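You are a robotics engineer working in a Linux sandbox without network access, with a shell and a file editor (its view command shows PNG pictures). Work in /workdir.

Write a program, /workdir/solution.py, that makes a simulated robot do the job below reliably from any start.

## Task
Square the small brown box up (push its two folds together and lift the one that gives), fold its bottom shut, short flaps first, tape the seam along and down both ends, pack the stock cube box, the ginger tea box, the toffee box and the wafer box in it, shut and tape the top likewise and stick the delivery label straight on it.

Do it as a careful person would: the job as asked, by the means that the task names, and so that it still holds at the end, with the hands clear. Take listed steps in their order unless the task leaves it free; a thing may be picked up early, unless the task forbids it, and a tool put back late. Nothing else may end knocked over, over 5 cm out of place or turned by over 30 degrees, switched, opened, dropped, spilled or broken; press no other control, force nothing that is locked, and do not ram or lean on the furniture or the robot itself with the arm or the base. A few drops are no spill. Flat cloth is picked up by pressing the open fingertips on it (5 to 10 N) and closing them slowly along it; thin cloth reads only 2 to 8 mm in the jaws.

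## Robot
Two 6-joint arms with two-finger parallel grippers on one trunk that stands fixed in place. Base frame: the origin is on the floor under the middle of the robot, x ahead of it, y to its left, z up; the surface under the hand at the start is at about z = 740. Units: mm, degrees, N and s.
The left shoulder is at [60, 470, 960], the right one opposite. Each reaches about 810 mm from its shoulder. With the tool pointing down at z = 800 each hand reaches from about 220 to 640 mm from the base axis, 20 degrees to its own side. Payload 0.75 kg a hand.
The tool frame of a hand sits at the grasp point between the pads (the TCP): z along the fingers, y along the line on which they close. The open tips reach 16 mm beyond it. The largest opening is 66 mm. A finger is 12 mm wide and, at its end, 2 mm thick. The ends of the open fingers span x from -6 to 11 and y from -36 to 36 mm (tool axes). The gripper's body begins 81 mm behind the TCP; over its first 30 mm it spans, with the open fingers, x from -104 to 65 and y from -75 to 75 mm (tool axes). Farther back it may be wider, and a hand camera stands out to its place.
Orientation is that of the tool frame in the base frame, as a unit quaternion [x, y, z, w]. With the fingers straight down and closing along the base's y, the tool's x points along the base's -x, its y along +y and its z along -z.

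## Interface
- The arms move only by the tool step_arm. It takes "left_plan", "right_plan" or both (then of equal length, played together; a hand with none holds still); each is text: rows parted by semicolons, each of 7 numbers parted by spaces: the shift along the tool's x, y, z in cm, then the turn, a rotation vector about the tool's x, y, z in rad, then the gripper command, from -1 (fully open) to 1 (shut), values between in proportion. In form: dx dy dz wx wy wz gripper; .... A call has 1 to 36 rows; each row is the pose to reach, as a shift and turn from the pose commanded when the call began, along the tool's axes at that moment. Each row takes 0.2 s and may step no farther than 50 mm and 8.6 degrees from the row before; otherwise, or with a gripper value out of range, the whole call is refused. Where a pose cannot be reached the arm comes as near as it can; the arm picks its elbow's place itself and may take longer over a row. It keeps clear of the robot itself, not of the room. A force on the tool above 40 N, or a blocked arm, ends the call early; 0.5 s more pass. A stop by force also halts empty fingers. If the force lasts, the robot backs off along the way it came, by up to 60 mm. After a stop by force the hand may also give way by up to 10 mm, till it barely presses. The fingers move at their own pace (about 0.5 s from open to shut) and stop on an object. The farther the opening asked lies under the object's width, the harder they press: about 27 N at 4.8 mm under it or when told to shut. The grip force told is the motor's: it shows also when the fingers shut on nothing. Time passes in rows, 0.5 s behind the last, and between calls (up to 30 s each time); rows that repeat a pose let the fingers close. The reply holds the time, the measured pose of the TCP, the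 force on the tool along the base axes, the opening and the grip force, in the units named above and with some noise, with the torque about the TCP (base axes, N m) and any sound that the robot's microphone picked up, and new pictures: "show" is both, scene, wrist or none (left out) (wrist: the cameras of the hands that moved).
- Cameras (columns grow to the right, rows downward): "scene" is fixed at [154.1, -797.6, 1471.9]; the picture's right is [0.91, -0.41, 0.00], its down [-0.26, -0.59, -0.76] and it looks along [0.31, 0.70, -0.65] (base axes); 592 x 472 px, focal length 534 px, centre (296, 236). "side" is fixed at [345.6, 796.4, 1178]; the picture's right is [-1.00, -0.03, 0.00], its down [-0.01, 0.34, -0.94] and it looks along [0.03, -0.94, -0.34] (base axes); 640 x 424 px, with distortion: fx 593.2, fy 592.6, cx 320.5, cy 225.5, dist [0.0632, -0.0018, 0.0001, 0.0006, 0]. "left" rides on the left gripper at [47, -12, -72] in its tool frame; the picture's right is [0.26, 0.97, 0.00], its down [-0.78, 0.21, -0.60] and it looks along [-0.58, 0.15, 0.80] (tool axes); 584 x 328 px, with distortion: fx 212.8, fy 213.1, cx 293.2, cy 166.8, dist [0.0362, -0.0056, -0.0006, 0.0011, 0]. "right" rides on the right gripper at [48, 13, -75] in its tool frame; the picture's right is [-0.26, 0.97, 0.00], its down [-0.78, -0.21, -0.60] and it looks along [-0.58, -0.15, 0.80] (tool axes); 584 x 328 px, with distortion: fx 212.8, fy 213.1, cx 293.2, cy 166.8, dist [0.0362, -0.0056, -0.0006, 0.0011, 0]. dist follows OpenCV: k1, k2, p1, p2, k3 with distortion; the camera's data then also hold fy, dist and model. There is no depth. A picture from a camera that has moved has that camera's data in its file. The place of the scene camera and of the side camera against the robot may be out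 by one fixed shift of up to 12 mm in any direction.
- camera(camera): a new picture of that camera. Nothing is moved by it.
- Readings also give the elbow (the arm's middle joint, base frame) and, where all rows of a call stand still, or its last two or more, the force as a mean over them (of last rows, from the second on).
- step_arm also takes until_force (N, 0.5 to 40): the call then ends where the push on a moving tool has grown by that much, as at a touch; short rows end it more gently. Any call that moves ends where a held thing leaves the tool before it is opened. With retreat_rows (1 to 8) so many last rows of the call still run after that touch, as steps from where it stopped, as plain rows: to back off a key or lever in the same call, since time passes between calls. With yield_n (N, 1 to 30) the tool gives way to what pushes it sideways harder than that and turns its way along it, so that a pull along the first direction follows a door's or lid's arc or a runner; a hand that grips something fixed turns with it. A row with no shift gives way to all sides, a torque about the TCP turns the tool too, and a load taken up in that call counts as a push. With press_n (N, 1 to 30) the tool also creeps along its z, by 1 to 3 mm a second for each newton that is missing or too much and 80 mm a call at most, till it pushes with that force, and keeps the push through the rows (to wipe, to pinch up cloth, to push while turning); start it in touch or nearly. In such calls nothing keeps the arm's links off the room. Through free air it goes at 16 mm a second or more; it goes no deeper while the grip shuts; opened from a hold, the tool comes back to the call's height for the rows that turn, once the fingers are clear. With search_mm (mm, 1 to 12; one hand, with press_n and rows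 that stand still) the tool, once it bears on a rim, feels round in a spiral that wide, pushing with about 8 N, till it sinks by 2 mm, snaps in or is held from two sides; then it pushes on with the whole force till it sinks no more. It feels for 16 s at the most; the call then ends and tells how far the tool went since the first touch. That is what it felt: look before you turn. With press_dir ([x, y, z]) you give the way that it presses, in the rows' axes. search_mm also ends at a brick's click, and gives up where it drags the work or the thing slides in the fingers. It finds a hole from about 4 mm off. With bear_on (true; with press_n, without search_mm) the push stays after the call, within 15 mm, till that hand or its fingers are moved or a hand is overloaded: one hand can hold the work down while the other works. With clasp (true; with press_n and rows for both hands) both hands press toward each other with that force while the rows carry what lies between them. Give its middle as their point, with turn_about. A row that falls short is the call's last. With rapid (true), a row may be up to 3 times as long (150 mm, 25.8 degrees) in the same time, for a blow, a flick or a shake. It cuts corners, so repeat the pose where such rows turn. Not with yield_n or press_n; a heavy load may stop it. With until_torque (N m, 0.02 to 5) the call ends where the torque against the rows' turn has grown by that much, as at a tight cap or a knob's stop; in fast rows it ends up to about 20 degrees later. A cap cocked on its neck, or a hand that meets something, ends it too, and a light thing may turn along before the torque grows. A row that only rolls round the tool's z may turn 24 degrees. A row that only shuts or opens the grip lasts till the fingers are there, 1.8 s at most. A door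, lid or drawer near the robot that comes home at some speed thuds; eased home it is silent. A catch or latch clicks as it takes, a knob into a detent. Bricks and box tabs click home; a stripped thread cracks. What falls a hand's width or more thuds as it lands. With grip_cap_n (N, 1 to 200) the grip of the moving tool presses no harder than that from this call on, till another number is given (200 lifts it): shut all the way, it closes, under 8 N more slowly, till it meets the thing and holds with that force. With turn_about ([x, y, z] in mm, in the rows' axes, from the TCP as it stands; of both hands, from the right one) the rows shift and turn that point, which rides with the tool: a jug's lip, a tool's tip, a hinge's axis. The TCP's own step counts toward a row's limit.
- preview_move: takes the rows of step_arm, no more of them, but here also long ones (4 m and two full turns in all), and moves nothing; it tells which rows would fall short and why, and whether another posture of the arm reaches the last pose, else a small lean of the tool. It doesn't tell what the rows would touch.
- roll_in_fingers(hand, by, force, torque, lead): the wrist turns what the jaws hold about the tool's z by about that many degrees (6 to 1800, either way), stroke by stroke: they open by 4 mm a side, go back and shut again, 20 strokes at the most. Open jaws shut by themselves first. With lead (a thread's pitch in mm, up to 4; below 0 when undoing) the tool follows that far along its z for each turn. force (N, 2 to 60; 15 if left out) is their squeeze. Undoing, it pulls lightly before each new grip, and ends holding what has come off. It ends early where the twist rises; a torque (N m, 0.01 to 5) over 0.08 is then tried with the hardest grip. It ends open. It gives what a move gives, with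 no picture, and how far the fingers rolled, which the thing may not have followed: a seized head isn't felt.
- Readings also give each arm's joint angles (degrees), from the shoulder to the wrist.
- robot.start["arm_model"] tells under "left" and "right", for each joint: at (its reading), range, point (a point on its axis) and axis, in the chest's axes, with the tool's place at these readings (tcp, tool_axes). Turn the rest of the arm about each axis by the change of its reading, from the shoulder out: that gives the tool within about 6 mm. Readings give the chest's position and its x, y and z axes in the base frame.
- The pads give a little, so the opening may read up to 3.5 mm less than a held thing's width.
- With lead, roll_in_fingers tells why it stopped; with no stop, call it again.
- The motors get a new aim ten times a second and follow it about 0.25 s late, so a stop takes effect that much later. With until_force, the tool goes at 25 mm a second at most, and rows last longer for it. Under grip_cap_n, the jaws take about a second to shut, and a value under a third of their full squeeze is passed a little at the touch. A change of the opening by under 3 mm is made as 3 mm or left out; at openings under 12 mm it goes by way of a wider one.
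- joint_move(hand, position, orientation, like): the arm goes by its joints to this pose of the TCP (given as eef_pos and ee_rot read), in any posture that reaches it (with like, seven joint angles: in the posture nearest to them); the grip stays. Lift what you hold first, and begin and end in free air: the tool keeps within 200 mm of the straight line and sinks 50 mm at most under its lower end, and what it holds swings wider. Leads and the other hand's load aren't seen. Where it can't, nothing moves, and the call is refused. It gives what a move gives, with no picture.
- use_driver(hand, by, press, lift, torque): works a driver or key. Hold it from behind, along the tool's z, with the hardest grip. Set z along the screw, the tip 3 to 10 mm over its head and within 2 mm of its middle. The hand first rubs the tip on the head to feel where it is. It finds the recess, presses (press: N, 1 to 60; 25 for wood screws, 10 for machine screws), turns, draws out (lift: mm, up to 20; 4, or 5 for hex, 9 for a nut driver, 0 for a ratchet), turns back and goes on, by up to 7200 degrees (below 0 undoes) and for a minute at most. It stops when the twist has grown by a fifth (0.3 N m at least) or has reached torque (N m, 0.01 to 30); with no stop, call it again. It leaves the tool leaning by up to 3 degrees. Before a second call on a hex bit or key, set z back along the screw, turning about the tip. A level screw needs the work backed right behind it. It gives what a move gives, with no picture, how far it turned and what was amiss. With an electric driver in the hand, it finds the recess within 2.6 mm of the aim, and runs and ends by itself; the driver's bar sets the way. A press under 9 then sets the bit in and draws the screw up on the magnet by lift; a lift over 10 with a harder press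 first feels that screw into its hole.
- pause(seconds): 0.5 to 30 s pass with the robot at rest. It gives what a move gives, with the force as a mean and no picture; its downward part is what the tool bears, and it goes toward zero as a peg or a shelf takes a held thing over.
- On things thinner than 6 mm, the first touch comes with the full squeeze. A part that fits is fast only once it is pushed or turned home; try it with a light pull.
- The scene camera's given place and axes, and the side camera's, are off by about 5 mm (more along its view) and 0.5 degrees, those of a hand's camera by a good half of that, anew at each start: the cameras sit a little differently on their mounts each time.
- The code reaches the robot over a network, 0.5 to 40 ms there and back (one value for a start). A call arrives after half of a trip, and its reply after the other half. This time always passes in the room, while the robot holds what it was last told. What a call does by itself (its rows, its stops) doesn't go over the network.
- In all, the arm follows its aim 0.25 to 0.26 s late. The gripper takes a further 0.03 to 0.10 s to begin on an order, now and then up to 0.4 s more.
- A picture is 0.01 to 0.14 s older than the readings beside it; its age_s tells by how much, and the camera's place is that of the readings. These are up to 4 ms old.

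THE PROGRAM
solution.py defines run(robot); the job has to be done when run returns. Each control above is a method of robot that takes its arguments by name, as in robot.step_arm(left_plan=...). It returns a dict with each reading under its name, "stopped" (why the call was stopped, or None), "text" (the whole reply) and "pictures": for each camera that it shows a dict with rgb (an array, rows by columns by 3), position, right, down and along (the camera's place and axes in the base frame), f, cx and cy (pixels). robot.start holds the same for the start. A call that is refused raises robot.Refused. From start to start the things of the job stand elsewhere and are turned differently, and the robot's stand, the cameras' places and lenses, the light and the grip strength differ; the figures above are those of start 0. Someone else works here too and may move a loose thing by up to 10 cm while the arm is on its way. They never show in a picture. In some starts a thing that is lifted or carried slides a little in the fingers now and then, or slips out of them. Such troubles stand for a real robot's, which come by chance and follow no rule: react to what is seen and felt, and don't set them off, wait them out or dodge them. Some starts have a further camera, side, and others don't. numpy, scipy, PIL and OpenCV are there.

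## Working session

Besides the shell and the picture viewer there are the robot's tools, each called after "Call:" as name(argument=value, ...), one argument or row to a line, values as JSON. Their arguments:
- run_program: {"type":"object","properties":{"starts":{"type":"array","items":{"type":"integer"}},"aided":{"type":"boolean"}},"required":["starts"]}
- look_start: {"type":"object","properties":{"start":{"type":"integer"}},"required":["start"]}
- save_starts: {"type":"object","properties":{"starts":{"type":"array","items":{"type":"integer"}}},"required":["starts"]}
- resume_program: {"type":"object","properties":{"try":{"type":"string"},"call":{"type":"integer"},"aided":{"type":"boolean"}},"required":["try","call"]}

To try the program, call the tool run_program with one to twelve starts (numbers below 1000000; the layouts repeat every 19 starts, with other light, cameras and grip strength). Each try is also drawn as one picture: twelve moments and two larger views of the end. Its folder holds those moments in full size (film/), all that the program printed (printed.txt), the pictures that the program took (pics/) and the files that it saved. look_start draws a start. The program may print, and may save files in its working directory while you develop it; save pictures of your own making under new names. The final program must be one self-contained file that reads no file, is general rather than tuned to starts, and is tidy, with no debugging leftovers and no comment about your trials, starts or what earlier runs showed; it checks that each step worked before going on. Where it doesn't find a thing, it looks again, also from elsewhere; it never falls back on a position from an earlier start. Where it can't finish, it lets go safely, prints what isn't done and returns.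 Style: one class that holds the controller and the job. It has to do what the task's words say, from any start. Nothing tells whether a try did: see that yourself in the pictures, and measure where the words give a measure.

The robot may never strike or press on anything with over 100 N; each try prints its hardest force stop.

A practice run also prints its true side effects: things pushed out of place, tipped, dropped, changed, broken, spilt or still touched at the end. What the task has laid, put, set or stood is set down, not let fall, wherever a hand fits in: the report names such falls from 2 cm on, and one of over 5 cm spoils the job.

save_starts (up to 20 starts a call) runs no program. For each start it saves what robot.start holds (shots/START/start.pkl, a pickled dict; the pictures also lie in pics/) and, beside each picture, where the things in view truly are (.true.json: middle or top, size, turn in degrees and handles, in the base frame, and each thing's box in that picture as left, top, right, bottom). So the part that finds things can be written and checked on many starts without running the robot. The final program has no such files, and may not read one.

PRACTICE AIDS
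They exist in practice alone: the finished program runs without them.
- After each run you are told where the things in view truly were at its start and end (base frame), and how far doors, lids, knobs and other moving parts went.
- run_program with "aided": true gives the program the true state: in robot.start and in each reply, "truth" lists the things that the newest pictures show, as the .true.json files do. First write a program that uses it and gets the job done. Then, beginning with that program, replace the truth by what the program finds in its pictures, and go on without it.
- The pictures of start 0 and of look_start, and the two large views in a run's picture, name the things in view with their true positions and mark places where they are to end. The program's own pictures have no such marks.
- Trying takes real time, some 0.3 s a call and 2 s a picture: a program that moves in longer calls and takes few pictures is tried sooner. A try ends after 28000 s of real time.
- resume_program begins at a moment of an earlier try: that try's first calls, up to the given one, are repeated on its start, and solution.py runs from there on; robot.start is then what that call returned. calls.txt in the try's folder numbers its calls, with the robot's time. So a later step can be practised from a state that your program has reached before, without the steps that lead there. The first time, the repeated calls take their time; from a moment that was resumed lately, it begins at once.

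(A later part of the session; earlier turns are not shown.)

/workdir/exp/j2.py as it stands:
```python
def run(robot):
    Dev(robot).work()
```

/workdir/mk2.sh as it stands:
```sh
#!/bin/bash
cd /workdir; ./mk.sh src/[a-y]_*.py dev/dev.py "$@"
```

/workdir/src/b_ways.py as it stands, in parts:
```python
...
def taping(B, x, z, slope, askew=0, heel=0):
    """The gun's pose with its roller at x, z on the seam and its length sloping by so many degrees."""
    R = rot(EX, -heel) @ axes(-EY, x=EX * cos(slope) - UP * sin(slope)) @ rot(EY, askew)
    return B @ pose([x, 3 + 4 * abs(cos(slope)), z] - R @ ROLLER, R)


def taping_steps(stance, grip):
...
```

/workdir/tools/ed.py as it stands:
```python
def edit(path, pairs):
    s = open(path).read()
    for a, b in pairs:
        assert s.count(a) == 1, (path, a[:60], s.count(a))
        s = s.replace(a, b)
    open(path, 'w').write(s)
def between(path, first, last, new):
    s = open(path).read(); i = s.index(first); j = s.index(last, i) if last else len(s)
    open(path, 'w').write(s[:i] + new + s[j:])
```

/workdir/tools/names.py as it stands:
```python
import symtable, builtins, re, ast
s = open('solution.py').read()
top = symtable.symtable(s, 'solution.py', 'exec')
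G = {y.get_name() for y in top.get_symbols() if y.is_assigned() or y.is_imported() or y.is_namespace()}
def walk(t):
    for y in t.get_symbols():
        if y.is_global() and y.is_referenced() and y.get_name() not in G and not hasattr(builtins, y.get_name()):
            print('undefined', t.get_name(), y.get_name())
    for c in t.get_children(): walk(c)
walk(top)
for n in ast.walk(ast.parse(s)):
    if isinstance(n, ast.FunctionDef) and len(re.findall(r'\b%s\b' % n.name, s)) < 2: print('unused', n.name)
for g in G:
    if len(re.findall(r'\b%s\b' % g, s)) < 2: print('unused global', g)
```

```bash
cd /workdir && ./lg 111_start273 150 182 | cut -c1-220; ./lg 107_start260 100 999 | grep -B16 -A22 "jammed" | cut -c1-220
```

```text
150 clasp/settle:1831 L [381 -5 846] e[0 -1 0] F[-5 4 1] R [310 -191 850] e[0 1 1] F[-2 -2 2] w65.5
151 slide/clasp:1832 L [380 -14 844] e[3 2 -2] F[-2 8 1] R [314 -183 846] e[0 -2 -3] F[-6 -7 0] w65.5 bbf -4 lw 85 small [405 -44 866] y159 t90
152 slide/clasp:1833 L [394 -7 904] e[0 0 -2] F[0 -1 -2] R [267 -220 909] e[1 0 0] F[0 -1 -2] w65.5 small [411 -77 866] y150 t90
fit 154 see/fit:1326 [ 370.6 -132. -29.6 3.9 25.4 -3.8 67.9 -1.9] hits [89] of [104] doubt 0.3
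SAW inverted [371 -132 -30 4 25 -4 68 -2] error [4 8 0]
157 fold_short_flaps/fold:1973 R [483 -193 1002] e[1 1 3] F[1 0 2]
158 fold_short_flaps/fold:1974 R [438 -162 909] e[0 2 7] F[0 2 6] lbf 122 lw 87 small [413 -74 871] y149 t90
159 fold_in/fold_short_flaps:1989 R [425 -156 1029] e[-1 1 -1] F[-1 -1 -2] lbf 61 small [412 -76 866] y148 t90
fit 161 see/fit:1326 [ 371.7 -131.9 -31.8 3.2 68.1 -5.2 68. -2.9] hits [106] of [127] doubt 0.5
SAW inverted [372 -132 -32 3 68 -5 68 -3] error [5 7 0]
165 shut/fold_in:2009 R [362 -175 950] e[0 2 3] F[1 0 3]
166 shut/fold_in:2010 R [360 -174 913] e[1 0 4] F[3 3 2] lbf 95 rbf 89 rw 87 small [400 -68 866] y148 t90
167 shut/fold_in:2011 R [360 -174 908] e[2 1 7] F[0 0 9] lbf 101 rbf 93
168 shut/fold_in:2012 L [399 -60 1013] e[0 0 3] F[1 -1 1]
169 shut/fold_in:2013 L [371 -111 992] e[4 2 16] F[-4 8 6] fbf 28
170 shut/fold_in:2014 R [323 -153 1029] e[0 -1 -1] F[0 0 -2] btf 2 ftf -1 lbf 88 rbf 80 small [398 -71 866] y148 t90
171 shut/fold_in:2015 L [365 -124 988] e[4 1 27] F[-3 6 10] w65.5 btf 6 fbf 34 ftf -2 rbf 81 small [396 -75 866] y148 t90
172 shut/fold_in:2017 L [377 -97 1053] e[-1 1 3] F[-7 6 -2] btf 2 fbf 14 rbf 70 small [390 -81 866] y149 t90
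173 shut/fold_in:2018 L [349 92 1081] e[1 -1 1] F[4 -3 0]
TROUBLE 173 shut and tape its bottom RuntimeError('the long flap has jammed on a short one') ['seal:2247', 'shut:2028', 'fold_in:2021']
MARK T174 call 174
fit 180 see/fit:1326 [ 350.5 -137.4 -30.2 2.4 68.1 -4.8 68. -4.5] hits [83] of [110] doubt 0.4
SAW inverted [351 -137 -30 2 68 -5 68 -5] error [3 7 1]
181 reach/travel:1110 L [383 -67 1045] e[1 1 3] F[-7 6 1] ftf -0
fit 129 see/fit:1303 [ 347.8 -128.2 -27.2 5.4 5.3 8.1 67.9 5.2] hits [108] of [117] doubt 0.5
SAW inverted [348 -128 -27 5 5 8 68 5] error [-1 -2 2]
131 fold_short_flaps/fold:1950 R [463 -189 998] e[1 -3 -2] F[1 1 1]
132 fold_short_flaps/fold:1951 R [415 -154 906] e[-1 2 3] F[0 1 7] ftf 2 lbf 128 small [389 -57 870] y151 t90
133 fold_in/fold_short_flaps:1966 R [404 -148 1025] e[-1 1 -5] F[0 -1 -3] lbf 65 small [387 -59 866] y151 t90
fit 135 see/fit:1303 [ 345.7 -125.6 -27.2 4.4 68. 6.4 67.8 5.7] hits [104] of [120] doubt 0.5
SAW inverted [346 -126 -27 4 68 6 68 6] error [-1 0 2]
139 shut/fold_in:1986 R [338 -172 946] e[-2 -1 -1] F[0 1 3] w65.8
140 shut/fold_in:1987 R [337 -169 912] e[1 0 3] F[3 3 5] w65.5 bbf -6 lbf 94 rbf 77 small [369 -52 870] y153 t91
141 shut/fold_in:1988 R [337 -170 905] e[2 -1 3] F[2 1 8] w65.2 lbf 103 rbf 82
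142 shut/fold_in:1989 L [377 -55 1014] e[1 2 4] F[0 0 1] w65.8 small [367 -52 869] y153 t91
143 shut/fold_in:1990 L [353 -109 994] e[6 3 18] F[0 7 7] w65.8 btf 5 fbf 25 small [366 -54 866] y153 t90
144 shut/fold_in:1991 R [300 -151 1027] e[2 0 -3] F[0 1 -3] w65.8 bbf -1 ftf -1 lbf 87 rbf 80 small [365 -56 866] y153 t90
145 shut/fold_in:1992 L [347 -122 992] e[5 1 31] F[-2 6 14] w65.8 ftf -4 small [360 -65 866] y153 t91
146 shut/fold_in:1994 L [359 -93 1047] e[3 1 -3] F[0 0 -1] w65.8 btf 2 fbf 10 lbf 84 rbf 66 small [356 -72 866] y152 t90
147 shut/fold_in:1995 L [329 95 1079] e[2 0 -1] F[4 -3 1] w65.8
TROUBLE 147 shut and tape its bottom RuntimeError('the long flap has jammed on a short one') ['seal:2223', 'shut:2005', 'fold_in:1998']
MARK T148 call 148
fit 153 see/fit:1303 [ 312.3 -144.9 -23.3 3.8 68. 15.4 67.7 2.9] hits [58] of [99] doubt 1.0
SAW inverted [312 -145 -23 4 68 15 68 3] error [-6 -6 5]
155 slide/tow:1836 R [282 -213 977] e[1 -2 -1] F[1 0 2] w49.8
156 tow/jaws:1837 R [283 -213 976] e[2 -2 -2] F[1 0 3] w2.5 g33 bbf 2 lbf 82 small [344 -78 867] y155 t90
157 slide/tow:1838 R [310 -224 977] e[-1 1 -1] F[-4 -2 0] w2.5 small [366 -88 866] y157 t90
158 tow/jaws:1839 R [312 -225 977] e[1 0 -1] F[-1 0 1] w50.1 g0
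159 slide/tow:1840 R [313 -221 1050] e[0 0 -3] F[0 -1 -2] w50.1
fit 161 see/fit:1303 [ 341.7 -166.8 -22.6 2.6 68.1 15.6 67.7 -1.4] hits [108] of [129] doubt 0.6
SAW inverted [342 -167 -23 3 68 16 68 -1] error [7 -8 0]
162 reach/travel:1099 L [385 -37 897] e[1 0 3] F[-5 4 0] w65.8 ftf -1
166 slide/clasp:1807 L [353 -63 850] e[0 -1 4] F[-2 1 0] w65.8 R [275 -248 847] e[-1 -1 -2] F[-3 -2 2]
167 clasp/settle:1808 L [355 -64 849] e[2 -2 3] F[-1 1 2] w65.8 R [275 -245 848] e[-1 2 -1] F[-1 -1 2]
168 slide/clasp:1809 L [356 -70 847] e[7 3 1] F[-1 9 2] w65.8 R [277 -237 845] e[-3 -1 -4] F[-5 -9 1] small [363 -94 866] y158 t90
169 slide/clasp:1810 L [394 -7 903] e[0 0 -3] F[0 -1 -3] w65.8 R [265 -221 907] e[-1 -1 -2] F[1 0 -2] small [391 -63 866] y150 t90
fit 171 see/fit:1303 [ 346.9 -128.8 -29.1 2.2 68.1 15.2 67.6 -2. ] hits [85] of [101] doubt 0.4
SAW inverted [347 -129 -29 2 68 15 68 -2] error [-4 0 1]
176 shut/fold_in:1986 R [338 -174 947] e[-1 0 0] F[0 2 2]
177 shut/fold_in:1987 R [338 -173 916] e[2 0 7] F[3 3 8] w65.8 bbf -5 lbf 88 lw 89 rbf 83 small [382 -61 869] y148 t91
178 shut/fold_in:1988 R [337 -172 902] e[2 0 4] F[1 0 9] lbf 106 rbf 94 small [377 -60 870] y149 t91
179 shut/fold_in:1989 L [379 -57 1014] e[2 2 3] F[0 0 2] w65.8
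180 shut/fold_in:1990 L [352 -111 990] e[5 2 14] F[-3 8 4] btf 5 fbf 31 small [376 -62 866] y149 t90
```

```bash
cd /workdir && python3 - <<'EOF'
exec(open('tools/ed.py').read())
edit('src/b_ways.py',[('''    """The gun's pose with its roller at x, z on the seam and its length sloping by so many degrees."""
''','''    """The gun's pose with its roller at x, z on the seam and its length sloping by so many degrees.

    It is aimed a little to the left, as arm and jaws give way to the right.
    """
''')])
EOF
python3 tools/names.py; awk 'length>120' src/*.py; ./mk2.sh exp/j2.py
```

```text
unused run
unused __init__
unused global run
```

Call:
run_program(
  starts=[268,273,267,256,259,248,222,275,247,264],
  aided=true,
)

```text
start 268: the program ran to its end; ended at 1508 s after 699 calls; force stops 0; side effects: order wafers broken; picture: runs/112_start268/film.png
truly, at the start (base frame, mm): stock cube box middle [398.0, -23.0, 755.0], turned -160.0 degrees; small brown box inside top [344.0, -186.0, 818.0], turned -112.0 degrees; ginger tea box middle [384.0, 144.0, 760.0], turned -175.0 degrees; toffee box middle [347.0, 271.0, 756.0], turned 96.0 degrees; wafer box middle [610.0, -57.0, 759.0], turned -71.0 degrees; delivery label middle [572.0, 94.0, 815.0], turned -84.0 degrees; small brown box left wall middle [399.0, -170.0, 748.0], turned to 2.0 degrees (shut 90.0, open 0.0); small brown box left bottom flap middle [320.0, -138.0, 748.0], turned to 0.0 degrees (shut 90.0, open 0.0); small brown box front bottom flap middle [303.0, -169.0, 742.0], turned to 0.0 degrees (shut 90.0, open 0.0); small brown box left top flap middle [478.0, -201.0, 748.0], turned to 0.0 degrees (shut 90.0, open 0.0); small brown box front top flap middle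 [468.0, -235.0, 742.0], turned to 0.0 degrees (shut 90.0, open 0.0); small brown box back wall middle [330.0, -341.0, 751.0], turned to 178.0 degrees (shut 90.0, open 0.0); small brown box back bottom flap middle [247.0, -308.0, 751.0], turned to 0.0 degrees (shut 90.0, open 0.0); small brown box back top flap middle [412.0, -374.0, 751.0], turned to 0.0 degrees (shut 90.0, open 0.0); small brown box right bottom flap middle [238.0, -342.0, 744.0], turned to -0.0 degrees (shut 90.0, open 0.0)
truly, at the end (base frame, mm): small brown box middle [375.0, -163.0, 792.0], turned -2.0 degrees; stock cube box middle [321.0, -201.0, 762.0], turned 177.0 degrees; small brown box inside top [373.0, -240.0, 748.0], turned -2.0 degrees; ginger tea box middle [424.0, -207.0, 767.0], turned -179.0 degrees; toffee box middle [322.0, -280.0, 763.0], turned -1.0 degrees; wafer box middle [410.0, -65.0, 759.0], turned -28.0 degrees; delivery label middle [572.0, 95.0, 815.0], turned -84.0 degrees; small brown box back top flap middle [370.0, -333.0, 878.0], turned to -25.2 degrees (shut 90.0, open 0.0); small brown box left top flap middle [262.0, -237.0, 877.0], turned to 1.2 degrees (shut 90.0, open 0.0); small brown box back wall middle [371.0, -317.0, 792.0], turned to 90.3 degrees (shut 90.0, open 0.0); small brown box right top flap middle [485.0, -244.0, 877.0], turned to 0.0 degrees (shut 90.0, open 0.0); small brown box left wall middle [261.0, -237.0, 792.0], turned to 89.7 degrees (shut 90.0, open 0.0); red tape gun middle [405.0, -596.0, 769.0], turned 4.0 degrees; small brown box front top flap middle [375.0, -152.0, 879.0], turned to -17.8 degrees (shut 90.0, open 0.0); small brown box back bottom flap middle [372.0, -279.0, 742.0], turned to 90.2 degrees (shut 90.0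, open 0.0); small brown box left bottom flap middle [299.0, -238.0, 746.0], turned to 89.9 degrees (shut 90.0, open 0.0)
truly, parts that move: small brown box left wall turns from 90 (shut) to 0 (open) degrees: 2 at the start, 2 to 93.6 on the way, 89.7 at the end; small brown box left bottom flap turns from 90 (shut) to 0 (open) degrees: 0 at the start, 0 to 121.6 on the way, 89.9 at the end; small brown box front bottom flap turns from 90 (shut) to 0 (open) degrees: 0 at the start, -1.4 to 90.3 on the way, 90.2 at the end; small brown box left top flap turns from 90 (shut) to 0 (open) degrees: 0 at the start, -0.2 to 3.6 on the way, 1.2 at the end; small brown box front top flap turns from 90 (shut) to 0 (open) degrees: 0 at the start, -17.8 to 2.6 on the way, -17.8 at the end; small brown box back wall turns from 90 (shut) to 0 (open) degrees: 178 at the start, 86.4 to 178 on the way, 90.3 at the end; small brown box back bottom flap turns from 90 (shut) to 0 (open) degrees: 0 at the start, -10 to 90.3 on the way, 90.2 at the end; small brown box back top flap turns from 90 (shut) to 0 (open) degrees: 0 at the start, -25.3 to 10.3 on the way, -25.2 at the end
Could not square the box: the wafer box has tipped over.
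Could not square the box: the wafer box is not to be seen.
Could not square the box: the wafer box has tipped over.
Could not shut and tape its bottom: the long flap has jammed on a short one.
Could not pack 4 of the goods: the left hand cannot get at its work.
Could not pack 4 of the goods: the fingers missed the wafer box.
Could not pack 4 of the goods: the wafer box is not to be seen.
Could not pack 4 of the goods: the wafer box is not to be seen.
Could not pack 4 of the goods: the wafer box is not to be seen.
Not done: pack 4 of the goods, shut and tape the top, stick the label on.

start 273: the program ran to its end; ended at 1399 s after 526 calls; force stops 2, the hardest at 46 N; side effects: none; picture: runs/112_start273/film.png
truly, at the start (base frame, mm): small brown box middle [319.0, -153.0, 742.0], turned -80.0 degrees; stock cube box middle [330.0, 60.0, 755.0], turned -93.0 degrees; small brown box inside top [275.0, -161.0, 818.0], turned -80.0 degrees; ginger tea box middle [304.0, 259.0, 760.0], turned 74.0 degrees; toffee box middle [448.0, 64.0, 756.0], turned -40.0 degrees; wafer box middle [456.0, 219.0, 759.0], turned 21.0 degrees; delivery label middle [598.0, 136.0, 815.0], turned -113.0 degrees; small brown box left wall middle [313.0, -118.0, 748.0], turned to 2.0 degrees (shut 90.0, open 0.0); small brown box left top flap middle [397.0, -103.0, 748.0], turned to 0.0 degrees (shut 90.0, open 0.0); small brown box left bottom flap middle [229.0, -133.0, 748.0], turned to 0.0 degrees (shut 90.0, open 0.0); small brown box front bottom flap middle [232.0, -169.0, 742.0], turned to 0.0 degrees (shut 90.0, open 0.0); small brown box back wall middle [346.0, -300.0, 751.0], turned to 178.0 degrees (shut 90.0, open 0.0); small brown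 box front top flap middle [407.0, -137.0, 742.0], turned to 0.0 degrees (shut 90.0, open 0.0); small brown box back bottom flap middle [258.0, -316.0, 751.0], turned to 0.0 degrees (shut 90.0, open 0.0); label feeder middle [622.0, 126.0, 777.0], turned -113.0 degrees; small brown box back top flap middle [433.0, -285.0, 751.0], turned to 0.0 degrees (shut 90.0, open 0.0)
truly, at the end (base frame, mm): small brown box middle [391.0, -49.0, 792.0], turned -29.0 degrees; stock cube box middle [327.0, -56.0, 762.0], turned -29.0 degrees; small brown box inside top [353.0, -116.0, 748.0], turned -29.0 degrees; ginger tea box middle [381.0, -183.0, 767.0], turned 156.0 degrees; toffee box middle [291.0, -127.0, 763.0], turned 150.0 degrees; wafer box middle [415.0, -110.0, 766.0], turned 153.0 degrees; delivery label middle [369.0, -85.0, 846.0], turned -120.0 degrees; small brown box back top flap middle [335.0, -150.0, 843.0], turned to 90.2 degrees (shut 90.0, open 0.0); red tape gun middle [515.0, -466.0, 769.0], turned 20.0 degrees; small brown box back wall middle [317.0, -183.0, 792.0], turned to 90.4 degrees (shut 90.0, open 0.0); small brown box right top flap middle [418.0, -152.0, 839.0], turned to 90.0 degrees (shut 90.0, open 0.0); small brown box right wall middle [451.0, -171.0, 792.0], turned to 89.6 degrees (shut 90.0, open 0.0)
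truly, parts that move: small brown box left wall turns from 90 (shut) to 0 (open) degrees: 2 at the start, 2 to 95.3 on the way, 89.6 at the end; small brown box left top flap turns from 90 (shut) to 0 (open) degrees: 0 at the start, 0 to 121.8 on the way, 90 at the end; small brown box left bottom flap turns from 90 (shut) to 0 (open) degrees: 0 at the start, -0.1 to 123.5 on the way, 89.7 at the end; small brown box front bottom flap turns from 90 (shut) to 0 (open) degrees: 0 at the start, -6.6 to 90.3 on the way, 90 at the end; small brown box back wall turns from 90 (shut) to 0 (open) degrees: 178 at the start, 84.7 to 178 on the way, 90.4 at the end; small brown box front top flap turns from 90 (shut) to 0 (open) degrees: 0 at the start, -21.5 to 90.3 on the way, 90.3 at the end; small brown box back bottom flap turns from 90 (shut) to 0 (open) degrees: 0 at the start, -8 to 90.3 on the way, 90 at the end; small brown box back top flap turns from 90 (shut) to 0 (open) degrees: 0 at the start, -25 to 90.3 on the way, 90.2 at the end
Could not shut and tape its bottom: the tape has gaps.
Could not pack 3 of the goods: a move was stopped in row 5 (left hand): the held thing left the tool; the commanded pose is now the measured one.
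The box is packed, taped and labelled.

start 267: the program ran to its end; ended at 1378 s after 494 calls; force stops 0; side effects: none; picture: runs/112_start267/film.png
truly, at the start (base frame, mm): stock cube box middle [301.0, 81.0, 755.0], turned 11.0 degrees; small brown box inside top [327.0, -147.0, 818.0], turned -64.0 degrees; ginger tea box middle [289.0, 215.0, 760.0], turned 27.0 degrees; toffee box middle [429.0, 60.0, 756.0], turned 164.0 degrees; wafer box middle [425.0, 203.0, 759.0], turned 168.0 degrees; delivery label middle [573.0, 167.0, 815.0], turned -78.0 degrees; label feeder middle [598.0, 172.0, 777.0], turned -78.0 degrees; small brown box left top flap middle [429.0, -60.0, 748.0], turned to 0.0 degrees (shut 90.0, open 0.0); small brown box left bottom flap middle [276.0, -133.0, 748.0], turned to 0.0 degrees (shut 90.0, open 0.0); small brown box left wall middle [352.0, -96.0, 748.0], turned to 2.0 degrees (shut 90.0, open 0.0); small brown box front bottom flap middle [288.0, -166.0, 742.0], turned to 0.0 degrees (shut 90.0, open 0.0); small brown box front top flap middle [448.0, -90.0, 742.0], turned to 0.0 degrees (shut 90.0, open 0.0); small brown box back bottom flap middle [352.0, -302.0, 751.0], turned to 0.0 degrees (shut 90.0, open 0.0); small brown box back wall middle [432.0, -263.0, 751.0], turned to 178.0 degrees (shut 90.0, open 0.0); small brown box right bottom flap middle [371.0, -332.0, 744.0], turned to -0.0 degrees (shut 90.0, open 0.0); small brown box back top flap middle [513.0, -225.0, 751.0], turned to 0.0 degrees (shut 90.0, open 0.0)
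truly, at the end (base frame, mm): small brown box middle [381.0, -44.0, 792.0], turned -33.0 degrees; stock cube box middle [317.0, -44.0, 762.0], turned 148.0 degrees; small brown box inside top [339.0, -108.0, 748.0], turned -33.0 degrees; ginger tea box middle [351.0, -171.0, 767.0], turned 146.0 degrees; toffee box middle [272.0, -113.0, 763.0], turned 146.0 degrees; wafer box middle [402.0, -104.0, 766.0], turned -33.0 degrees; delivery label middle [349.0, -85.0, 845.0], turned -123.0 degrees; red tape gun middle [449.0, -521.0, 769.0], turned 25.0 degrees; small brown box back top flap middle [319.0, -141.0, 843.0], turned to 90.2 degrees (shut 90.0, open 0.0); small brown box right top flap middle [401.0, -149.0, 839.0], turned to 89.9 degrees (shut 90.0, open 0.0); small brown box back wall middle [298.0, -173.0, 792.0], turned to 90.4 degrees (shut 90.0, open 0.0); small brown box right wall middle [433.0, -170.0, 792.0], turned to 89.6 degrees (shut 90.0, open 0.0)
truly, parts that move: small brown box left top flap turns from 90 (shut) to 0 (open) degrees: 0 at the start, 0 to 115.7 on the way, 89.9 at the end; small brown box left bottom flap turns from 90 (shut) to 0 (open) degrees: 0 at the start, 0 to 120.3 on the way, 89.7 at the end; small brown box left wall turns from 90 (shut) to 0 (open) degrees: 2 at the start, 2 to 93.6 on the way, 89.6 at the end; small brown box front bottom flap turns from 90 (shut) to 0 (open) degrees: 0 at the start, -1.5 to 90.3 on the way, 90 at the end; small brown box front top flap turns from 90 (shut) to 0 (open) degrees: 0 at the start, -23.8 to 90.3 on the way, 90.3 at the end; small brown box back bottom flap turns from 90 (shut) to 0 (open) degrees: 0 at the start, -8.8 to 90.3 on the way, 90 at the end; small brown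 box back wall turns from 90 (shut) to 0 (open) degrees: 178 at the start, 86.4 to 178 on the way, 90.4 at the end; small brown box right bottom flap turns from 90 (shut) to 0 (open) degrees: -0 at the start, -0 to 122.7 on the way, 89.7 at the end
Could not pack 2 of the goods: a move was stopped in row 7 (right hand): the held thing left the tool; the commanded pose is now the measured one.
The box is packed, taped and labelled.

start 256: the program ran to its end; ended at 1495 s after 540 calls; force stops 0; side effects: none; picture: runs/112_start256/film.png
truly, at the start (base frame, mm): small brown box middle [405.0, -105.0, 742.0], turned -84.0 degrees; stock cube box middle [408.0, 68.0, 755.0], turned 171.0 degrees; small brown box inside top [360.0, -110.0, 818.0], turned -84.0 degrees; ginger tea box middle [328.0, 271.0, 760.0], turned 85.0 degrees; toffee box middle [442.0, 170.0, 756.0], turned 96.0 degrees; wafer box middle [589.0, 260.0, 759.0], turned -172.0 degrees; delivery label middle [610.0, 132.0, 815.0], turned -111.0 degrees; small brown box back wall middle [420.0, -254.0, 751.0], turned to 178.0 degrees (shut 90.0, open 0.0); small brown box front bottom flap middle [316.0, -114.0, 742.0], turned to 0.0 degrees (shut 90.0, open 0.0); small brown box left wall middle [401.0, -70.0, 748.0], turned to 2.0 degrees (shut 90.0, open 0.0); small brown box back bottom flap middle [332.0, -264.0, 751.0], turned to 0.0 degrees (shut 90.0, open 0.0); small brown box left bottom flap middle [316.0, -79.0, 748.0], turned to 0.0 degrees (shut 90.0, open 0.0); small brown box right wall middle [424.0, -289.0, 744.0], turned to 2.0 degrees (shut 90.0, open 0.0); small brown box right bottom flap middle [339.0, -298.0, 744.0], turned to -0.0 degrees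 (shut 90.0, open 0.0); small brown box front top flap middle [493.0, -96.0, 742.0], turned to 0.0 degrees (shut 90.0, open 0.0); small brown box left top flap middle [485.0, -61.0, 748.0], turned to 0.0 degrees (shut 90.0, open 0.0)
truly, at the end (base frame, mm): small brown box middle [404.0, -78.0, 792.0], turned -36.0 degrees; stock cube box middle [341.0, -73.0, 762.0], turned -37.0 degrees; small brown box inside top [359.0, -140.0, 748.0], turned -36.0 degrees; ginger tea box middle [428.0, -135.0, 767.0], turned 145.0 degrees; toffee box middle [297.0, -143.0, 763.0], turned -35.0 degrees; wafer box middle [380.0, -206.0, 766.0], turned 141.0 degrees; delivery label middle [375.0, -116.0, 845.0], turned -126.0 degrees; small brown box back top flap middle [337.0, -172.0, 843.0], turned to 90.2 degrees (shut 90.0, open 0.0); small brown box right top flap middle [419.0, -184.0, 839.0], turned to 89.9 degrees (shut 90.0, open 0.0); small brown box back wall middle [314.0, -202.0, 792.0], turned to 90.3 degrees (shut 90.0, open 0.0); small brown box right wall middle [450.0, -206.0, 792.0], turned to 89.7 degrees (shut 90.0, open 0.0); small brown box front top flap middle [382.0, -109.0, 843.0], turned to 90.3 degrees (shut 90.0, open 0.0); small brown box left top flap middle [300.0, -97.0, 839.0], turned to 89.9 degrees (shut 90.0, open 0.0)
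truly, parts that move: small brown box back wall turns from 90 (shut) to 0 (open) degrees: 178 at the start, 90.1 to 178 on the way, 90.3 at the end; small brown box front bottom flap turns from 90 (shut) to 0 (open) degrees: 0 at the start, -1.5 to 90.3 on the way, 90 at the end; small brown box left wall turns from 90 (shut) to 0 (open) degrees: 2 at the start, 2 to 89.9 on the way, 89.7 at the end; small brown box back bottom flap turns from 90 (shut) to 0 (open) degrees: 0 at the start, -9.6 to 90.3 on the way, 90 at the end; small brown box left bottom flap turns from 90 (shut) to 0 (open) degrees: 0 at the start, 0 to 129.1 on the way, 89.7 at the end; small brown box right wall turns from 90 (shut) to 0 (open) degrees: 2 at the start, 2 to 89.9 on the way, 89.7 at the end; small brown box right bottom flap turns from 90 (shut) to 0 (open) degrees: -0 at the start, -0 to 123.3 on the way, 89.7 at the end; small brown box front top flap turns from 90 (shut) to 0 (open) degrees: 0 at the start, -24.3 to 90.3 on the way, 90.3 at the end
Could not shut and tape its bottom: the tape was not cut.
Could not pack 2 of the goods: a move was stopped in row 5 (left hand): the held thing left the tool; the commanded pose is now the measured one.
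Could not shut and tape the top: an arm could not follow.
The box is packed, taped and labelled.

start 259: the program ran to its end; ended at 1327 s after 474 calls; force stops 0; side effects: none; picture: runs/112_start259/film.png
truly, at the start (base frame, mm): small brown box middle [375.0, -162.0, 742.0], turned -86.0 degrees; stock cube box middle [292.0, -3.0, 755.0], turned 175.0 degrees; small brown box inside top [331.0, -165.0, 818.0], turned -86.0 degrees; ginger tea box middle [338.0, 165.0, 760.0], turned -4.0 degrees; toffee box middle [424.0, 55.0, 756.0], turned 36.0 degrees; wafer box middle [282.0, 277.0, 759.0], turned 164.0 degrees; delivery label middle [543.0, 120.0, 815.0], turned -65.0 degrees; small brown box left wall middle [373.0, -127.0, 748.0], turned to 2.0 degrees (shut 90.0, open 0.0); small brown box left bottom flap middle [288.0, -133.0, 748.0], turned to 0.0 degrees (shut 90.0, open 0.0); small brown box left top flap middle [457.0, -121.0, 748.0], turned to 0.0 degrees (shut 90.0, open 0.0); small brown box front bottom flap middle [286.0, -168.0, 742.0], turned to 0.0 degrees (shut 90.0, open 0.0); small brown box front top flap middle [464.0, -155.0, 742.0], turned to 0.0 degrees (shut 90.0, open 0.0); small brown box back wall middle [386.0, -311.0, 751.0], turned to 178.0 degrees (shut 90.0, open 0.0); small brown box back bottom flap middle [297.0, -317.0, 751.0], turned to 0.0 degrees (shut 90.0, open 0.0); small brown box back top flap middle [474.0, -305.0, 751.0], turned to 0.0 degrees (shut 90.0, open 0.0); small brown box right wall middle [388.0, -346.0, 744.0], turned to 2.0 degrees (shut 90.0, open 0.0)
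truly, at the end (base frame, mm): small brown box middle [395.0, -52.0, 792.0], turned -35.0 degrees; stock cube box middle [334.0, -50.0, 762.0], turned -36.0 degrees; small brown box inside top [351.0, -115.0, 748.0], turned -35.0 degrees; ginger tea box middle [420.0, -111.0, 767.0], turned 145.0 degrees; toffee box middle [286.0, -117.0, 763.0], turned 144.0 degrees; wafer box middle [371.0, -177.0, 766.0], turned -38.0 degrees; delivery label middle [363.0, -93.0, 845.0], turned -125.0 degrees; red tape gun middle [411.0, -520.0, 769.0], turned 10.0 degrees; small brown box back top flap middle [329.0, -147.0, 843.0], turned to 90.2 degrees (shut 90.0, open 0.0); small brown box right top flap middle [411.0, -158.0, 839.0], turned to 90.0 degrees (shut 90.0, open 0.0); small brown box back wall middle [306.0, -178.0, 792.0], turned to 90.3 degrees (shut 90.0, open 0.0); small brown box right wall middle [442.0, -180.0, 792.0], turned to 89.7 degrees (shut 90.0, open 0.0)
truly, parts that move: small brown box left wall turns from 90 (shut) to 0 (open) degrees: 2 at the start, 2 to 90 on the way, 89.7 at the end; small brown box left bottom flap turns from 90 (shut) to 0 (open) degrees: 0 at the start, 0 to 125.6 on the way, 89.7 at the end; small brown box left top flap turns from 90 (shut) to 0 (open) degrees: 0 at the start, 0 to 119.6 on the way, 90 at the end; small brown box front bottom flap turns from 90 (shut) to 0 (open) degrees: 0 at the start, -1.5 to 90.3 on the way, 90 at the end; small brown box front top flap turns from 90 (shut) to 0 (open) degrees: 0 at the start, -24.5 to 90.3 on the way, 90.3 at the end; small brown box back wall turns from 90 (shut) to 0 (open) degrees: 178 at the start, 90 to 178 on the way, 90.3 at the end; small brown box back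 bottom flap turns from 90 (shut) to 0 (open) degrees: 0 at the start, -8.7 to 90.3 on the way, 90 at the end; small brown box back top flap turns from 90 (shut) to 0 (open) degrees: 0 at the start, -24.9 to 90.3 on the way, 90.2 at the end
The box is packed, taped and labelled.

start 248: the program ran to its end; ended at 1423 s after 517 calls; force stops 0; side effects: none; picture: runs/112_start248/film.png
truly, at the start (base frame, mm): small brown box middle [368.0, -128.0, 742.0], turned -64.0 degrees; stock cube box middle [301.0, 81.0, 755.0], turned 11.0 degrees; small brown box inside top [327.0, -147.0, 818.0], turned -64.0 degrees; ginger tea box middle [289.0, 215.0, 760.0], turned 27.0 degrees; toffee box middle [429.0, 60.0, 756.0], turned 164.0 degrees; wafer box middle [425.0, 203.0, 759.0], turned 168.0 degrees; delivery label middle [573.0, 167.0, 815.0], turned -78.0 degrees; small brown box left wall middle [352.0, -96.0, 748.0], turned to 2.0 degrees (shut 90.0, open 0.0); small brown box left bottom flap middle [276.0, -133.0, 748.0], turned to 0.0 degrees (shut 90.0, open 0.0); small brown box front bottom flap middle [288.0, -166.0, 742.0], turned to 0.0 degrees (shut 90.0, open 0.0); small brown box left top flap middle [429.0, -60.0, 748.0], turned to 0.0 degrees (shut 90.0, open 0.0); small brown box front top flap middle [448.0, -90.0, 742.0], turned to 0.0 degrees (shut 90.0, open 0.0); small brown box back wall middle [432.0, -263.0, 751.0], turned to 178.0 degrees (shut 90.0, open 0.0); small brown box back bottom flap middle [352.0, -302.0, 751.0], turned to 0.0 degrees (shut 90.0, open 0.0); small brown box back top flap middle [513.0, -225.0, 751.0], turned to 0.0 degrees (shut 90.0, open 0.0); small brown box right wall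 middle [448.0, -295.0, 744.0], turned to 2.0 degrees (shut 90.0, open 0.0)
truly, at the end (base frame, mm): small brown box middle [397.0, -52.0, 792.0], turned -34.0 degrees; stock cube box middle [334.0, -49.0, 762.0], turned 146.0 degrees; small brown box inside top [354.0, -115.0, 748.0], turned -34.0 degrees; ginger tea box middle [376.0, -181.0, 767.0], turned 149.0 degrees; toffee box middle [290.0, -121.0, 763.0], turned 145.0 degrees; wafer box middle [416.0, -111.0, 766.0], turned -33.0 degrees; delivery label middle [363.0, -96.0, 845.0], turned -125.0 degrees; red tape gun middle [448.0, -520.0, 769.0], turned 24.0 degrees; small brown box back top flap middle [332.0, -147.0, 843.0], turned to 90.2 degrees (shut 90.0, open 0.0); small brown box right top flap middle [415.0, -157.0, 839.0], turned to 89.9 degrees (shut 90.0, open 0.0); small brown box back wall middle [311.0, -179.0, 792.0], turned to 90.1 degrees (shut 90.0, open 0.0); small brown box right wall middle [446.0, -178.0, 792.0], turned to 89.9 degrees (shut 90.0, open 0.0); small brown box front top flap middle [375.0, -83.0, 843.0], turned to 90.3 degrees (shut 90.0, open 0.0)
truly, parts that move: small brown box left wall turns from 90 (shut) to 0 (open) degrees: 2 at the start, 2 to 92.7 on the way, 89.9 at the end; small brown box left bottom flap turns from 90 (shut) to 0 (open) degrees: 0 at the start, 0 to 120.6 on the way, 89.7 at the end; small brown box front bottom flap turns from 90 (shut) to 0 (open) degrees: 0 at the start, -1.2 to 90.3 on the way, 90 at the end; small brown box left top flap turns from 90 (shut) to 0 (open) degrees: 0 at the start, 0 to 118.3 on the way, 89.9 at the end; small brown box front top flap turns from 90 (shut) to 0 (open) degrees: 0 at the start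, -24.3 to 90.3 on the way, 90.3 at the end; small brown box back wall turns from 90 (shut) to 0 (open) degrees: 178 at the start, 87.3 to 178 on the way, 90.1 at the end; small brown box back bottom flap turns from 90 (shut) to 0 (open) degrees: 0 at the start, -5.6 to 90.3 on the way, 90 at the end; small brown box back top flap turns from 90 (shut) to 0 (open) degrees: 0 at the start, -24.2 to 90.3 on the way, 90.2 at the end
Could not pack 1 of the goods: a move was stopped in row 7 (right hand): the held thing left the tool; the commanded pose is now the measured one.
The box is packed, taped and labelled.

start 222: the program ran to its end; ended at 1486 s after 545 calls; force stops 0; side effects: none; picture: runs/112_start222/film.png
truly, at the start (base frame, mm): small brown box middle [414.0, -236.0, 742.0], turned -106.0 degrees; stock cube box middle [299.0, -31.0, 755.0], turned -13.0 degrees; small brown box inside top [371.0, -224.0, 818.0], turned -106.0 degrees; ginger tea box middle [273.0, 90.0, 760.0], turned 53.0 degrees; toffee box middle [449.0, -19.0, 756.0], turned 66.0 degrees; wafer box middle [518.0, 146.0, 759.0], turned -11.0 degrees; delivery label middle [596.0, 19.0, 815.0], turned -91.0 degrees; small brown box back bottom flap middle [287.0, -355.0, 751.0], turned to 0.0 degrees (shut 90.0, open 0.0); small brown box front bottom flap middle [328.0, -211.0, 742.0], turned to 0.0 degrees (shut 90.0, open 0.0); small brown box back wall middle [372.0, -380.0, 751.0], turned to 178.0 degrees (shut 90.0, open 0.0); small brown box left bottom flap middle [342.0, -179.0, 748.0], turned to 0.0 degrees (shut 90.0, open 0.0); small brown box left wall middle [424.0, -202.0, 748.0], turned to 2.0 degrees (shut 90.0, open 0.0);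 small brown box right bottom flap middle [281.0, -390.0, 744.0], turned to -0.0 degrees (shut 90.0, open 0.0); small brown box right wall middle [362.0, -414.0, 744.0], turned to 2.0 degrees (shut 90.0, open 0.0); small brown box back top flap middle [457.0, -405.0, 751.0], turned to 0.0 degrees (shut 90.0, open 0.0); small brown box front top flap middle [499.0, -261.0, 742.0], turned to 0.0 degrees (shut 90.0, open 0.0)
truly, at the end (base frame, mm): small brown box middle [388.0, -55.0, 792.0], turned -30.0 degrees; stock cube box middle [320.0, -61.0, 762.0], turned 153.0 degrees; small brown box inside top [350.0, -122.0, 748.0], turned -30.0 degrees; ginger tea box middle [372.0, -183.0, 767.0], turned -28.0 degrees; toffee box middle [284.0, -133.0, 763.0], turned 152.0 degrees; wafer box middle [413.0, -117.0, 766.0], turned 150.0 degrees; delivery label middle [361.0, -99.0, 845.0], turned -119.0 degrees; small brown box back top flap middle [330.0, -155.0, 843.0], turned to 90.2 degrees (shut 90.0, open 0.0); red tape gun middle [403.0, -663.0, 769.0], turned 20.0 degrees; small brown box back wall middle [311.0, -188.0, 792.0], turned to 89.9 degrees (shut 90.0, open 0.0); small brown box right top flap middle [414.0, -158.0, 839.0], turned to 90.0 degrees (shut 90.0, open 0.0); small brown box right wall middle [447.0, -177.0, 792.0], turned to 90.1 degrees (shut 90.0, open 0.0); small brown box left top flap middle [285.0, -85.0, 839.0], turned to 90.0 degrees (shut 90.0, open 0.0); small brown box front top flap middle [369.0, -88.0, 843.0], turned to 90.3 degrees (shut 90.0, open 0.0)
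truly, parts that move: small brown box back bottom flap turns from 90 (shut) to 0 (open) degrees: 0 at the start, -11.1 to 90.3 on the way, 90 at the end; small brown box front bottom flap turns from 90 (shut) to 0 (open) degrees: 0 at the start, -0.9 to 90.3 on the way, 90 at the end; small brown box back wall turns from 90 (shut) to 0 (open) degrees: 178 at the start, 89.6 to 178 on the way, 89.9 at the end; small brown box left bottom flap turns from 90 (shut) to 0 (open) degrees: 0 at the start, 0 to 131.1 on the way, 89.7 at the end; small brown box left wall turns from 90 (shut) to 0 (open) degrees: 2 at the start, 2 to 90.4 on the way, 90.1 at the end; small brown box right bottom flap turns from 90 (shut) to 0 (open) degrees: -0 at the start, -0 to 120.6 on the way, 89.7 at the end; small brown box right wall turns from 90 (shut) to 0 (open) degrees: 2 at the start, 2 to 90.4 on the way, 90.1 at the end; small brown box back top flap turns from 90 (shut) to 0 (open) degrees: 0 at the start, -26.6 to 90.3 on the way, 90.2 at the end
Could not pack 3 of the goods: the right hand cannot get at its work.
Could not pack 4 of the goods: a move was stopped in row 6 (left hand): the held thing left the tool; the commanded pose is now the measured one.
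The box is packed, taped and labelled.

start 275: the program ran to its end; ended at 1671 s after 617 calls; force stops 0; side effects: none; picture: runs/112_start275/film.png
truly, at the start (base frame, mm): small brown box middle [405.0, -105.0, 742.0], turned -84.0 degrees; stock cube box middle [408.0, 68.0, 755.0], turned 171.0 degrees; small brown box inside top [360.0, -110.0, 818.0], turned -84.0 degrees; ginger tea box middle [328.0, 271.0, 760.0], turned 85.0 degrees; toffee box middle [442.0, 170.0, 756.0], turned 96.0 degrees; wafer box middle [589.0, 260.0, 759.0], turned -172.0 degrees; delivery label middle [610.0, 132.0, 815.0], turned -111.0 degrees; small brown box left bottom flap middle [316.0, -79.0, 748.0], turned to 0.0 degrees (shut 90.0, open 0.0); small brown box front bottom flap middle [316.0, -114.0, 742.0], turned to 0.0 degrees (shut 90.0, open 0.0); small brown box left wall middle [401.0, -70.0, 748.0], turned to 2.0 degrees (shut 90.0, open 0.0); small brown box back bottom flap middle [332.0, -264.0, 751.0], turned to 0.0 degrees (shut 90.0, open 0.0); small brown box left top flap middle [485.0, -61.0, 748.0], turned to 0.0 degrees (shut 90.0, open 0.0); small brown box back wall middle [420.0, -254.0, 751.0], turned to 178.0 degrees (shut 90.0, open 0.0); small brown box front top flap middle [493.0, -96.0, 742.0], turned to 0.0 degrees (shut 90.0, open 0.0); small brown box right bottom flap middle [339.0, -298.0, 744.0], turned to -0.0 degrees (shut 90.0, open 0.0); small brown box right wall middle [424.0, -289.0, 744.0], turned to 2.0 degrees (shut 90.0, open 0.0)
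truly, at the end (base frame, mm): small brown box middle [402.0, -65.0, 792.0], turned -37.0 degrees; stock cube box middle [339.0, -58.0, 762.0], turned -34.0 degrees; small brown box inside top [356.0, -126.0, 748.0], turned -37.0 degrees; ginger tea box middle [429.0, -122.0, 767.0], turned 144.0 degrees; toffee box middle [294.0, -126.0, 763.0], turned -36.0 degrees; wafer box middle [383.0, -194.0, 766.0], turned 143.0 degrees; delivery label middle [372.0, -103.0, 845.0], turned -126.0 degrees; small brown box back top flap middle [333.0, -157.0, 843.0], turned to 90.2 degrees (shut 90.0, open 0.0); small brown box right top flap middle [415.0, -170.0, 839.0], turned to 89.9 degrees (shut 90.0, open 0.0); small brown box back wall middle [310.0, -188.0, 792.0], turned to 90.0 degrees (shut 90.0, open 0.0); small brown box right wall middle [446.0, -193.0, 792.0], turned to 90.0 degrees (shut 90.0, open 0.0); red tape gun middle [567.0, -407.0, 769.0], turned 17.0 degrees; small brown box front top flap middle [379.0, -95.0, 843.0], turned to 90.3 degrees (shut 90.0, open 0.0); small brown box left top flap middle [297.0, -82.0, 839.0], turned to 89.9 degrees (shut 90.0, open 0.0)
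truly, parts that move: small brown box left bottom flap turns from 90 (shut) to 0 (open) degrees: 0 at the start, 0 to 131.4 on the way, 89.7 at the end; small brown box front bottom flap turns from 90 (shut) to 0 (open) degrees: 0 at the start, -1.5 to 90.3 on the way, 90 at the end; small brown box left wall turns from 90 (shut) to 0 (open) degrees: 2 at the start, 2 to 90.1 on the way, 90 at the end; small brown box back bottom flap turns from 90 (shut) to 0 (open) degrees: 0 at the start, -10.5 to 90.3 on the way, 90 at the end; small brown box left top flap turns from 90 (shut) to 0 (open) degrees: 0 at the start, 0 to 117.4 on the way, 89.9 at the end; small brown box back wall turns from 90 (shut) to 0 (open) degrees: 178 at the start, 89.9 to 178 on the way, 90 at the end; small brown box front top flap turns from 90 (shut) to 0 (open) degrees: 0 at the start, -24.4 to 90.3 on the way, 90.3 at the end; small brown box right bottom flap turns from 90 (shut) to 0 (open) degrees: -0 at the start, -0 to 127.4 on the way, 89.7 at the end
Could not pack 3 of the goods: a move was stopped in row 8 (left hand): the held thing left the tool; the commanded pose is now the measured one.
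Could not shut and tape the top: an arm could not follow.
Could not shut and tape the top: a move was stopped in row 36 (right hand): the held thing left the tool; the commanded pose is now the measured one.
The box is packed, taped and labelled.

start 247: the program ran to its end; ended at 1399 s after 508 calls; force stops 0; side effects: none; picture: runs/112_start247/film.png
truly, at the start (base frame, mm): small brown box middle [446.0, -216.0, 742.0], turned -52.0 degrees; stock cube box middle [340.0, 80.0, 755.0], turned -7.0 degrees; small brown box inside top [411.0, -243.0, 818.0], turned -52.0 degrees; ginger tea box middle [362.0, 188.0, 760.0], turned -79.0 degrees; toffee box middle [470.0, 8.0, 756.0], turned 137.0 degrees; wafer box middle [443.0, 196.0, 759.0], turned -95.0 degrees; delivery label middle [559.0, 233.0, 815.0], turned -60.0 degrees; small brown box left wall middle [425.0, -188.0, 748.0], turned to 2.0 degrees (shut 90.0, open 0.0); small brown box left bottom flap middle [357.0, -240.0, 748.0], turned to 0.0 degrees (shut 90.0, open 0.0); small brown box front bottom flap middle [376.0, -270.0, 742.0], turned to 0.0 degrees (shut 90.0, open 0.0); small brown box left top flap middle [492.0, -136.0, 748.0], turned to 0.0 degrees (shut 90.0, open 0.0); small brown box front top flap middle [516.0, -161.0, 742.0], turned to 0.0 degrees (shut 90.0, open 0.0); small brown box back wall middle [538.0, -334.0, 751.0], turned to 178.0 degrees (shut 90.0, open 0.0); small brown box back bottom flap middle [468.0, -389.0, 751.0], turned to 0.0 degrees (shut 90.0, open 0.0); small brown box back top flap middle [608.0, -280.0, 751.0], turned to 0.0 degrees (shut 90.0, open 0.0); small brown box right top flap middle [627.0, -310.0, 744.0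], turned to -0.0 degrees (shut 90.0, open 0.0)
truly, at the end (base frame, mm): small brown box middle [405.0, -42.0, 792.0], turned -34.0 degrees; stock cube box middle [336.0, -38.0, 762.0], turned -34.0 degrees; small brown box inside top [362.0, -106.0, 748.0], turned -34.0 degrees; ginger tea box middle [431.0, -96.0, 767.0], turned -36.0 degrees; toffee box middle [295.0, -107.0, 763.0], turned -34.0 degrees; wafer box middle [382.0, -166.0, 766.0], turned -37.0 degrees; delivery label middle [373.0, -88.0, 845.0], turned -125.0 degrees; small brown box back top flap middle [341.0, -138.0, 843.0], turned to 90.2 degrees (shut 90.0, open 0.0); red tape gun middle [493.0, -566.0, 769.0], turned 16.0 degrees; small brown box right top flap middle [423.0, -148.0, 839.0], turned to 90.0 degrees (shut 90.0, open 0.0); small brown box back wall middle [319.0, -170.0, 792.0], turned to 90.3 degrees (shut 90.0, open 0.0)
truly, parts that move: small brown box left wall turns from 90 (shut) to 0 (open) degrees: 2 at the start, 2 to 89.7 on the way, 89.7 at the end; small brown box left bottom flap turns from 90 (shut) to 0 (open) degrees: 0 at the start, 0 to 132.8 on the way, 89.7 at the end; small brown box front bottom flap turns from 90 (shut) to 0 (open) degrees: 0 at the start, -1.1 to 90.3 on the way, 90 at the end; small brown box left top flap turns from 90 (shut) to 0 (open) degrees: 0 at the start, 0 to 120.9 on the way, 90 at the end; small brown box front top flap turns from 90 (shut) to 0 (open) degrees: 0 at the start, -23.8 to 90.3 on the way, 90.3 at the end; small brown box back wall turns from 90 (shut) to 0 (open) degrees: 178 at the start, 90.3 to 178 on the way, 90.3 at the end; small brown box back bottom flap turns from 90 (shut) to 0 (open) degrees: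 0 at the start, -12.1 to 90.3 on the way, 90 at the end; small brown box back top flap turns from 90 (shut) to 0 (open) degrees: 0 at the start, -25.1 to 90.3 on the way, 90.2 at the end
The box is packed, taped and labelled.

start 264: the program ran to its end; ended at 1442 s after 552 calls; force stops 0; side effects: none; picture: runs/112_start264/film.png
truly, at the start (base frame, mm): small brown box middle [460.0, -143.0, 742.0], turned -124.0 degrees; stock cube box middle [283.0, -21.0, 755.0], turned 27.0 degrees; small brown box inside top [423.0, -118.0, 818.0], turned -124.0 degrees; ginger tea box middle [271.0, 144.0, 760.0], turned -119.0 degrees; toffee box middle [459.0, 93.0, 756.0], turned 177.0 degrees; wafer box middle [428.0, 205.0, 759.0], turned 154.0 degrees; delivery label middle [566.0, 138.0, 815.0], turned -107.0 degrees; small brown box back wall middle [377.0, -267.0, 751.0], turned to 178.0 degrees (shut 90.0, open 0.0); small brown box back bottom flap middle [303.0, -217.0, 751.0], turned to 0.0 degrees (shut 90.0, open 0.0); small brown box right bottom flap middle [287.0, -249.0, 744.0], turned to -0.0 degrees (shut 90.0, open 0.0); small brown box right wall middle [357.0, -296.0, 744.0], turned to 2.0 degrees (shut 90.0, open 0.0); small brown box front bottom flap middle [387.0, -93.0, 742.0], turned to 0.0 degrees (shut 90.0, open 0.0); small brown box back top flap middle [451.0, -317.0, 751.0], turned to 0.0 degrees (shut 90.0, open 0.0); small brown box left bottom flap middle [410.0, -66.0, 748.0], turned to 0.0 degrees (shut 90.0, open 0.0); small brown box left wall middle [480.0, -113.0, 748.0], turned to 2.0 degrees (shut 90.0, open 0.0); small brown box right top flap middle [428.0, -344.0, 744.0], turned to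 -0.0 degrees (shut 90.0, open 0.0)
truly, at the end (base frame, mm): small brown box middle [404.0, -52.0, 792.0], turned -38.0 degrees; stock cube box middle [343.0, -47.0, 762.0], turned -38.0 degrees; small brown box inside top [357.0, -113.0, 748.0], turned -38.0 degrees; ginger tea box middle [429.0, -109.0, 767.0], turned 140.0 degrees; toffee box middle [292.0, -118.0, 763.0], turned 142.0 degrees; wafer box middle [373.0, -177.0, 766.0], turned 142.0 degrees; delivery label middle [374.0, -93.0, 846.0], turned -128.0 degrees; small brown box back top flap middle [333.0, -144.0, 843.0], turned to 90.2 degrees (shut 90.0, open 0.0); red tape gun middle [504.0, -490.0, 769.0], turned 25.0 degrees; small brown box right top flap middle [415.0, -158.0, 839.0], turned to 90.0 degrees (shut 90.0, open 0.0); small brown box back wall middle [310.0, -174.0, 792.0], turned to 90.3 degrees (shut 90.0, open 0.0); small brown box right wall middle [445.0, -182.0, 792.0], turned to 89.7 degrees (shut 90.0, open 0.0); small brown box front top flap middle [380.0, -83.0, 843.0], turned to 90.3 degrees (shut 90.0, open 0.0)
truly, parts that move: small brown box back wall turns from 90 (shut) to 0 (open) degrees: 178 at the start, 84.7 to 178 on the way, 90.3 at the end; small brown box back bottom flap turns from 90 (shut) to 0 (open) degrees: 0 at the start, -9.9 to 90.3 on the way, 90 at the end; small brown box right bottom flap turns from 90 (shut) to 0 (open) degrees: -0 at the start, -0 to 118.9 on the way, 89.7 at the end; small brown box right wall turns from 90 (shut) to 0 (open) degrees: 2 at the start, 2 to 95.3 on the way, 89.7 at the end; small brown box front bottom flap turns from 90 (shut) to 0 (open) degrees: 0 at the start, -1.5 to 90.3 on the way, 90 at the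 end; small brown box back top flap turns from 90 (shut) to 0 (open) degrees: 0 at the start, -24.8 to 90.3 on the way, 90.2 at the end; small brown box left bottom flap turns from 90 (shut) to 0 (open) degrees: 0 at the start, 0 to 122.6 on the way, 89.7 at the end; small brown box left wall turns from 90 (shut) to 0 (open) degrees: 2 at the start, 2 to 95.3 on the way, 89.7 at the end
Could not pack 1 of the goods: a move was stopped in row 9 (right hand): the held thing left the tool; the commanded pose is now the measured one.
The box is packed, taped and labelled.
```

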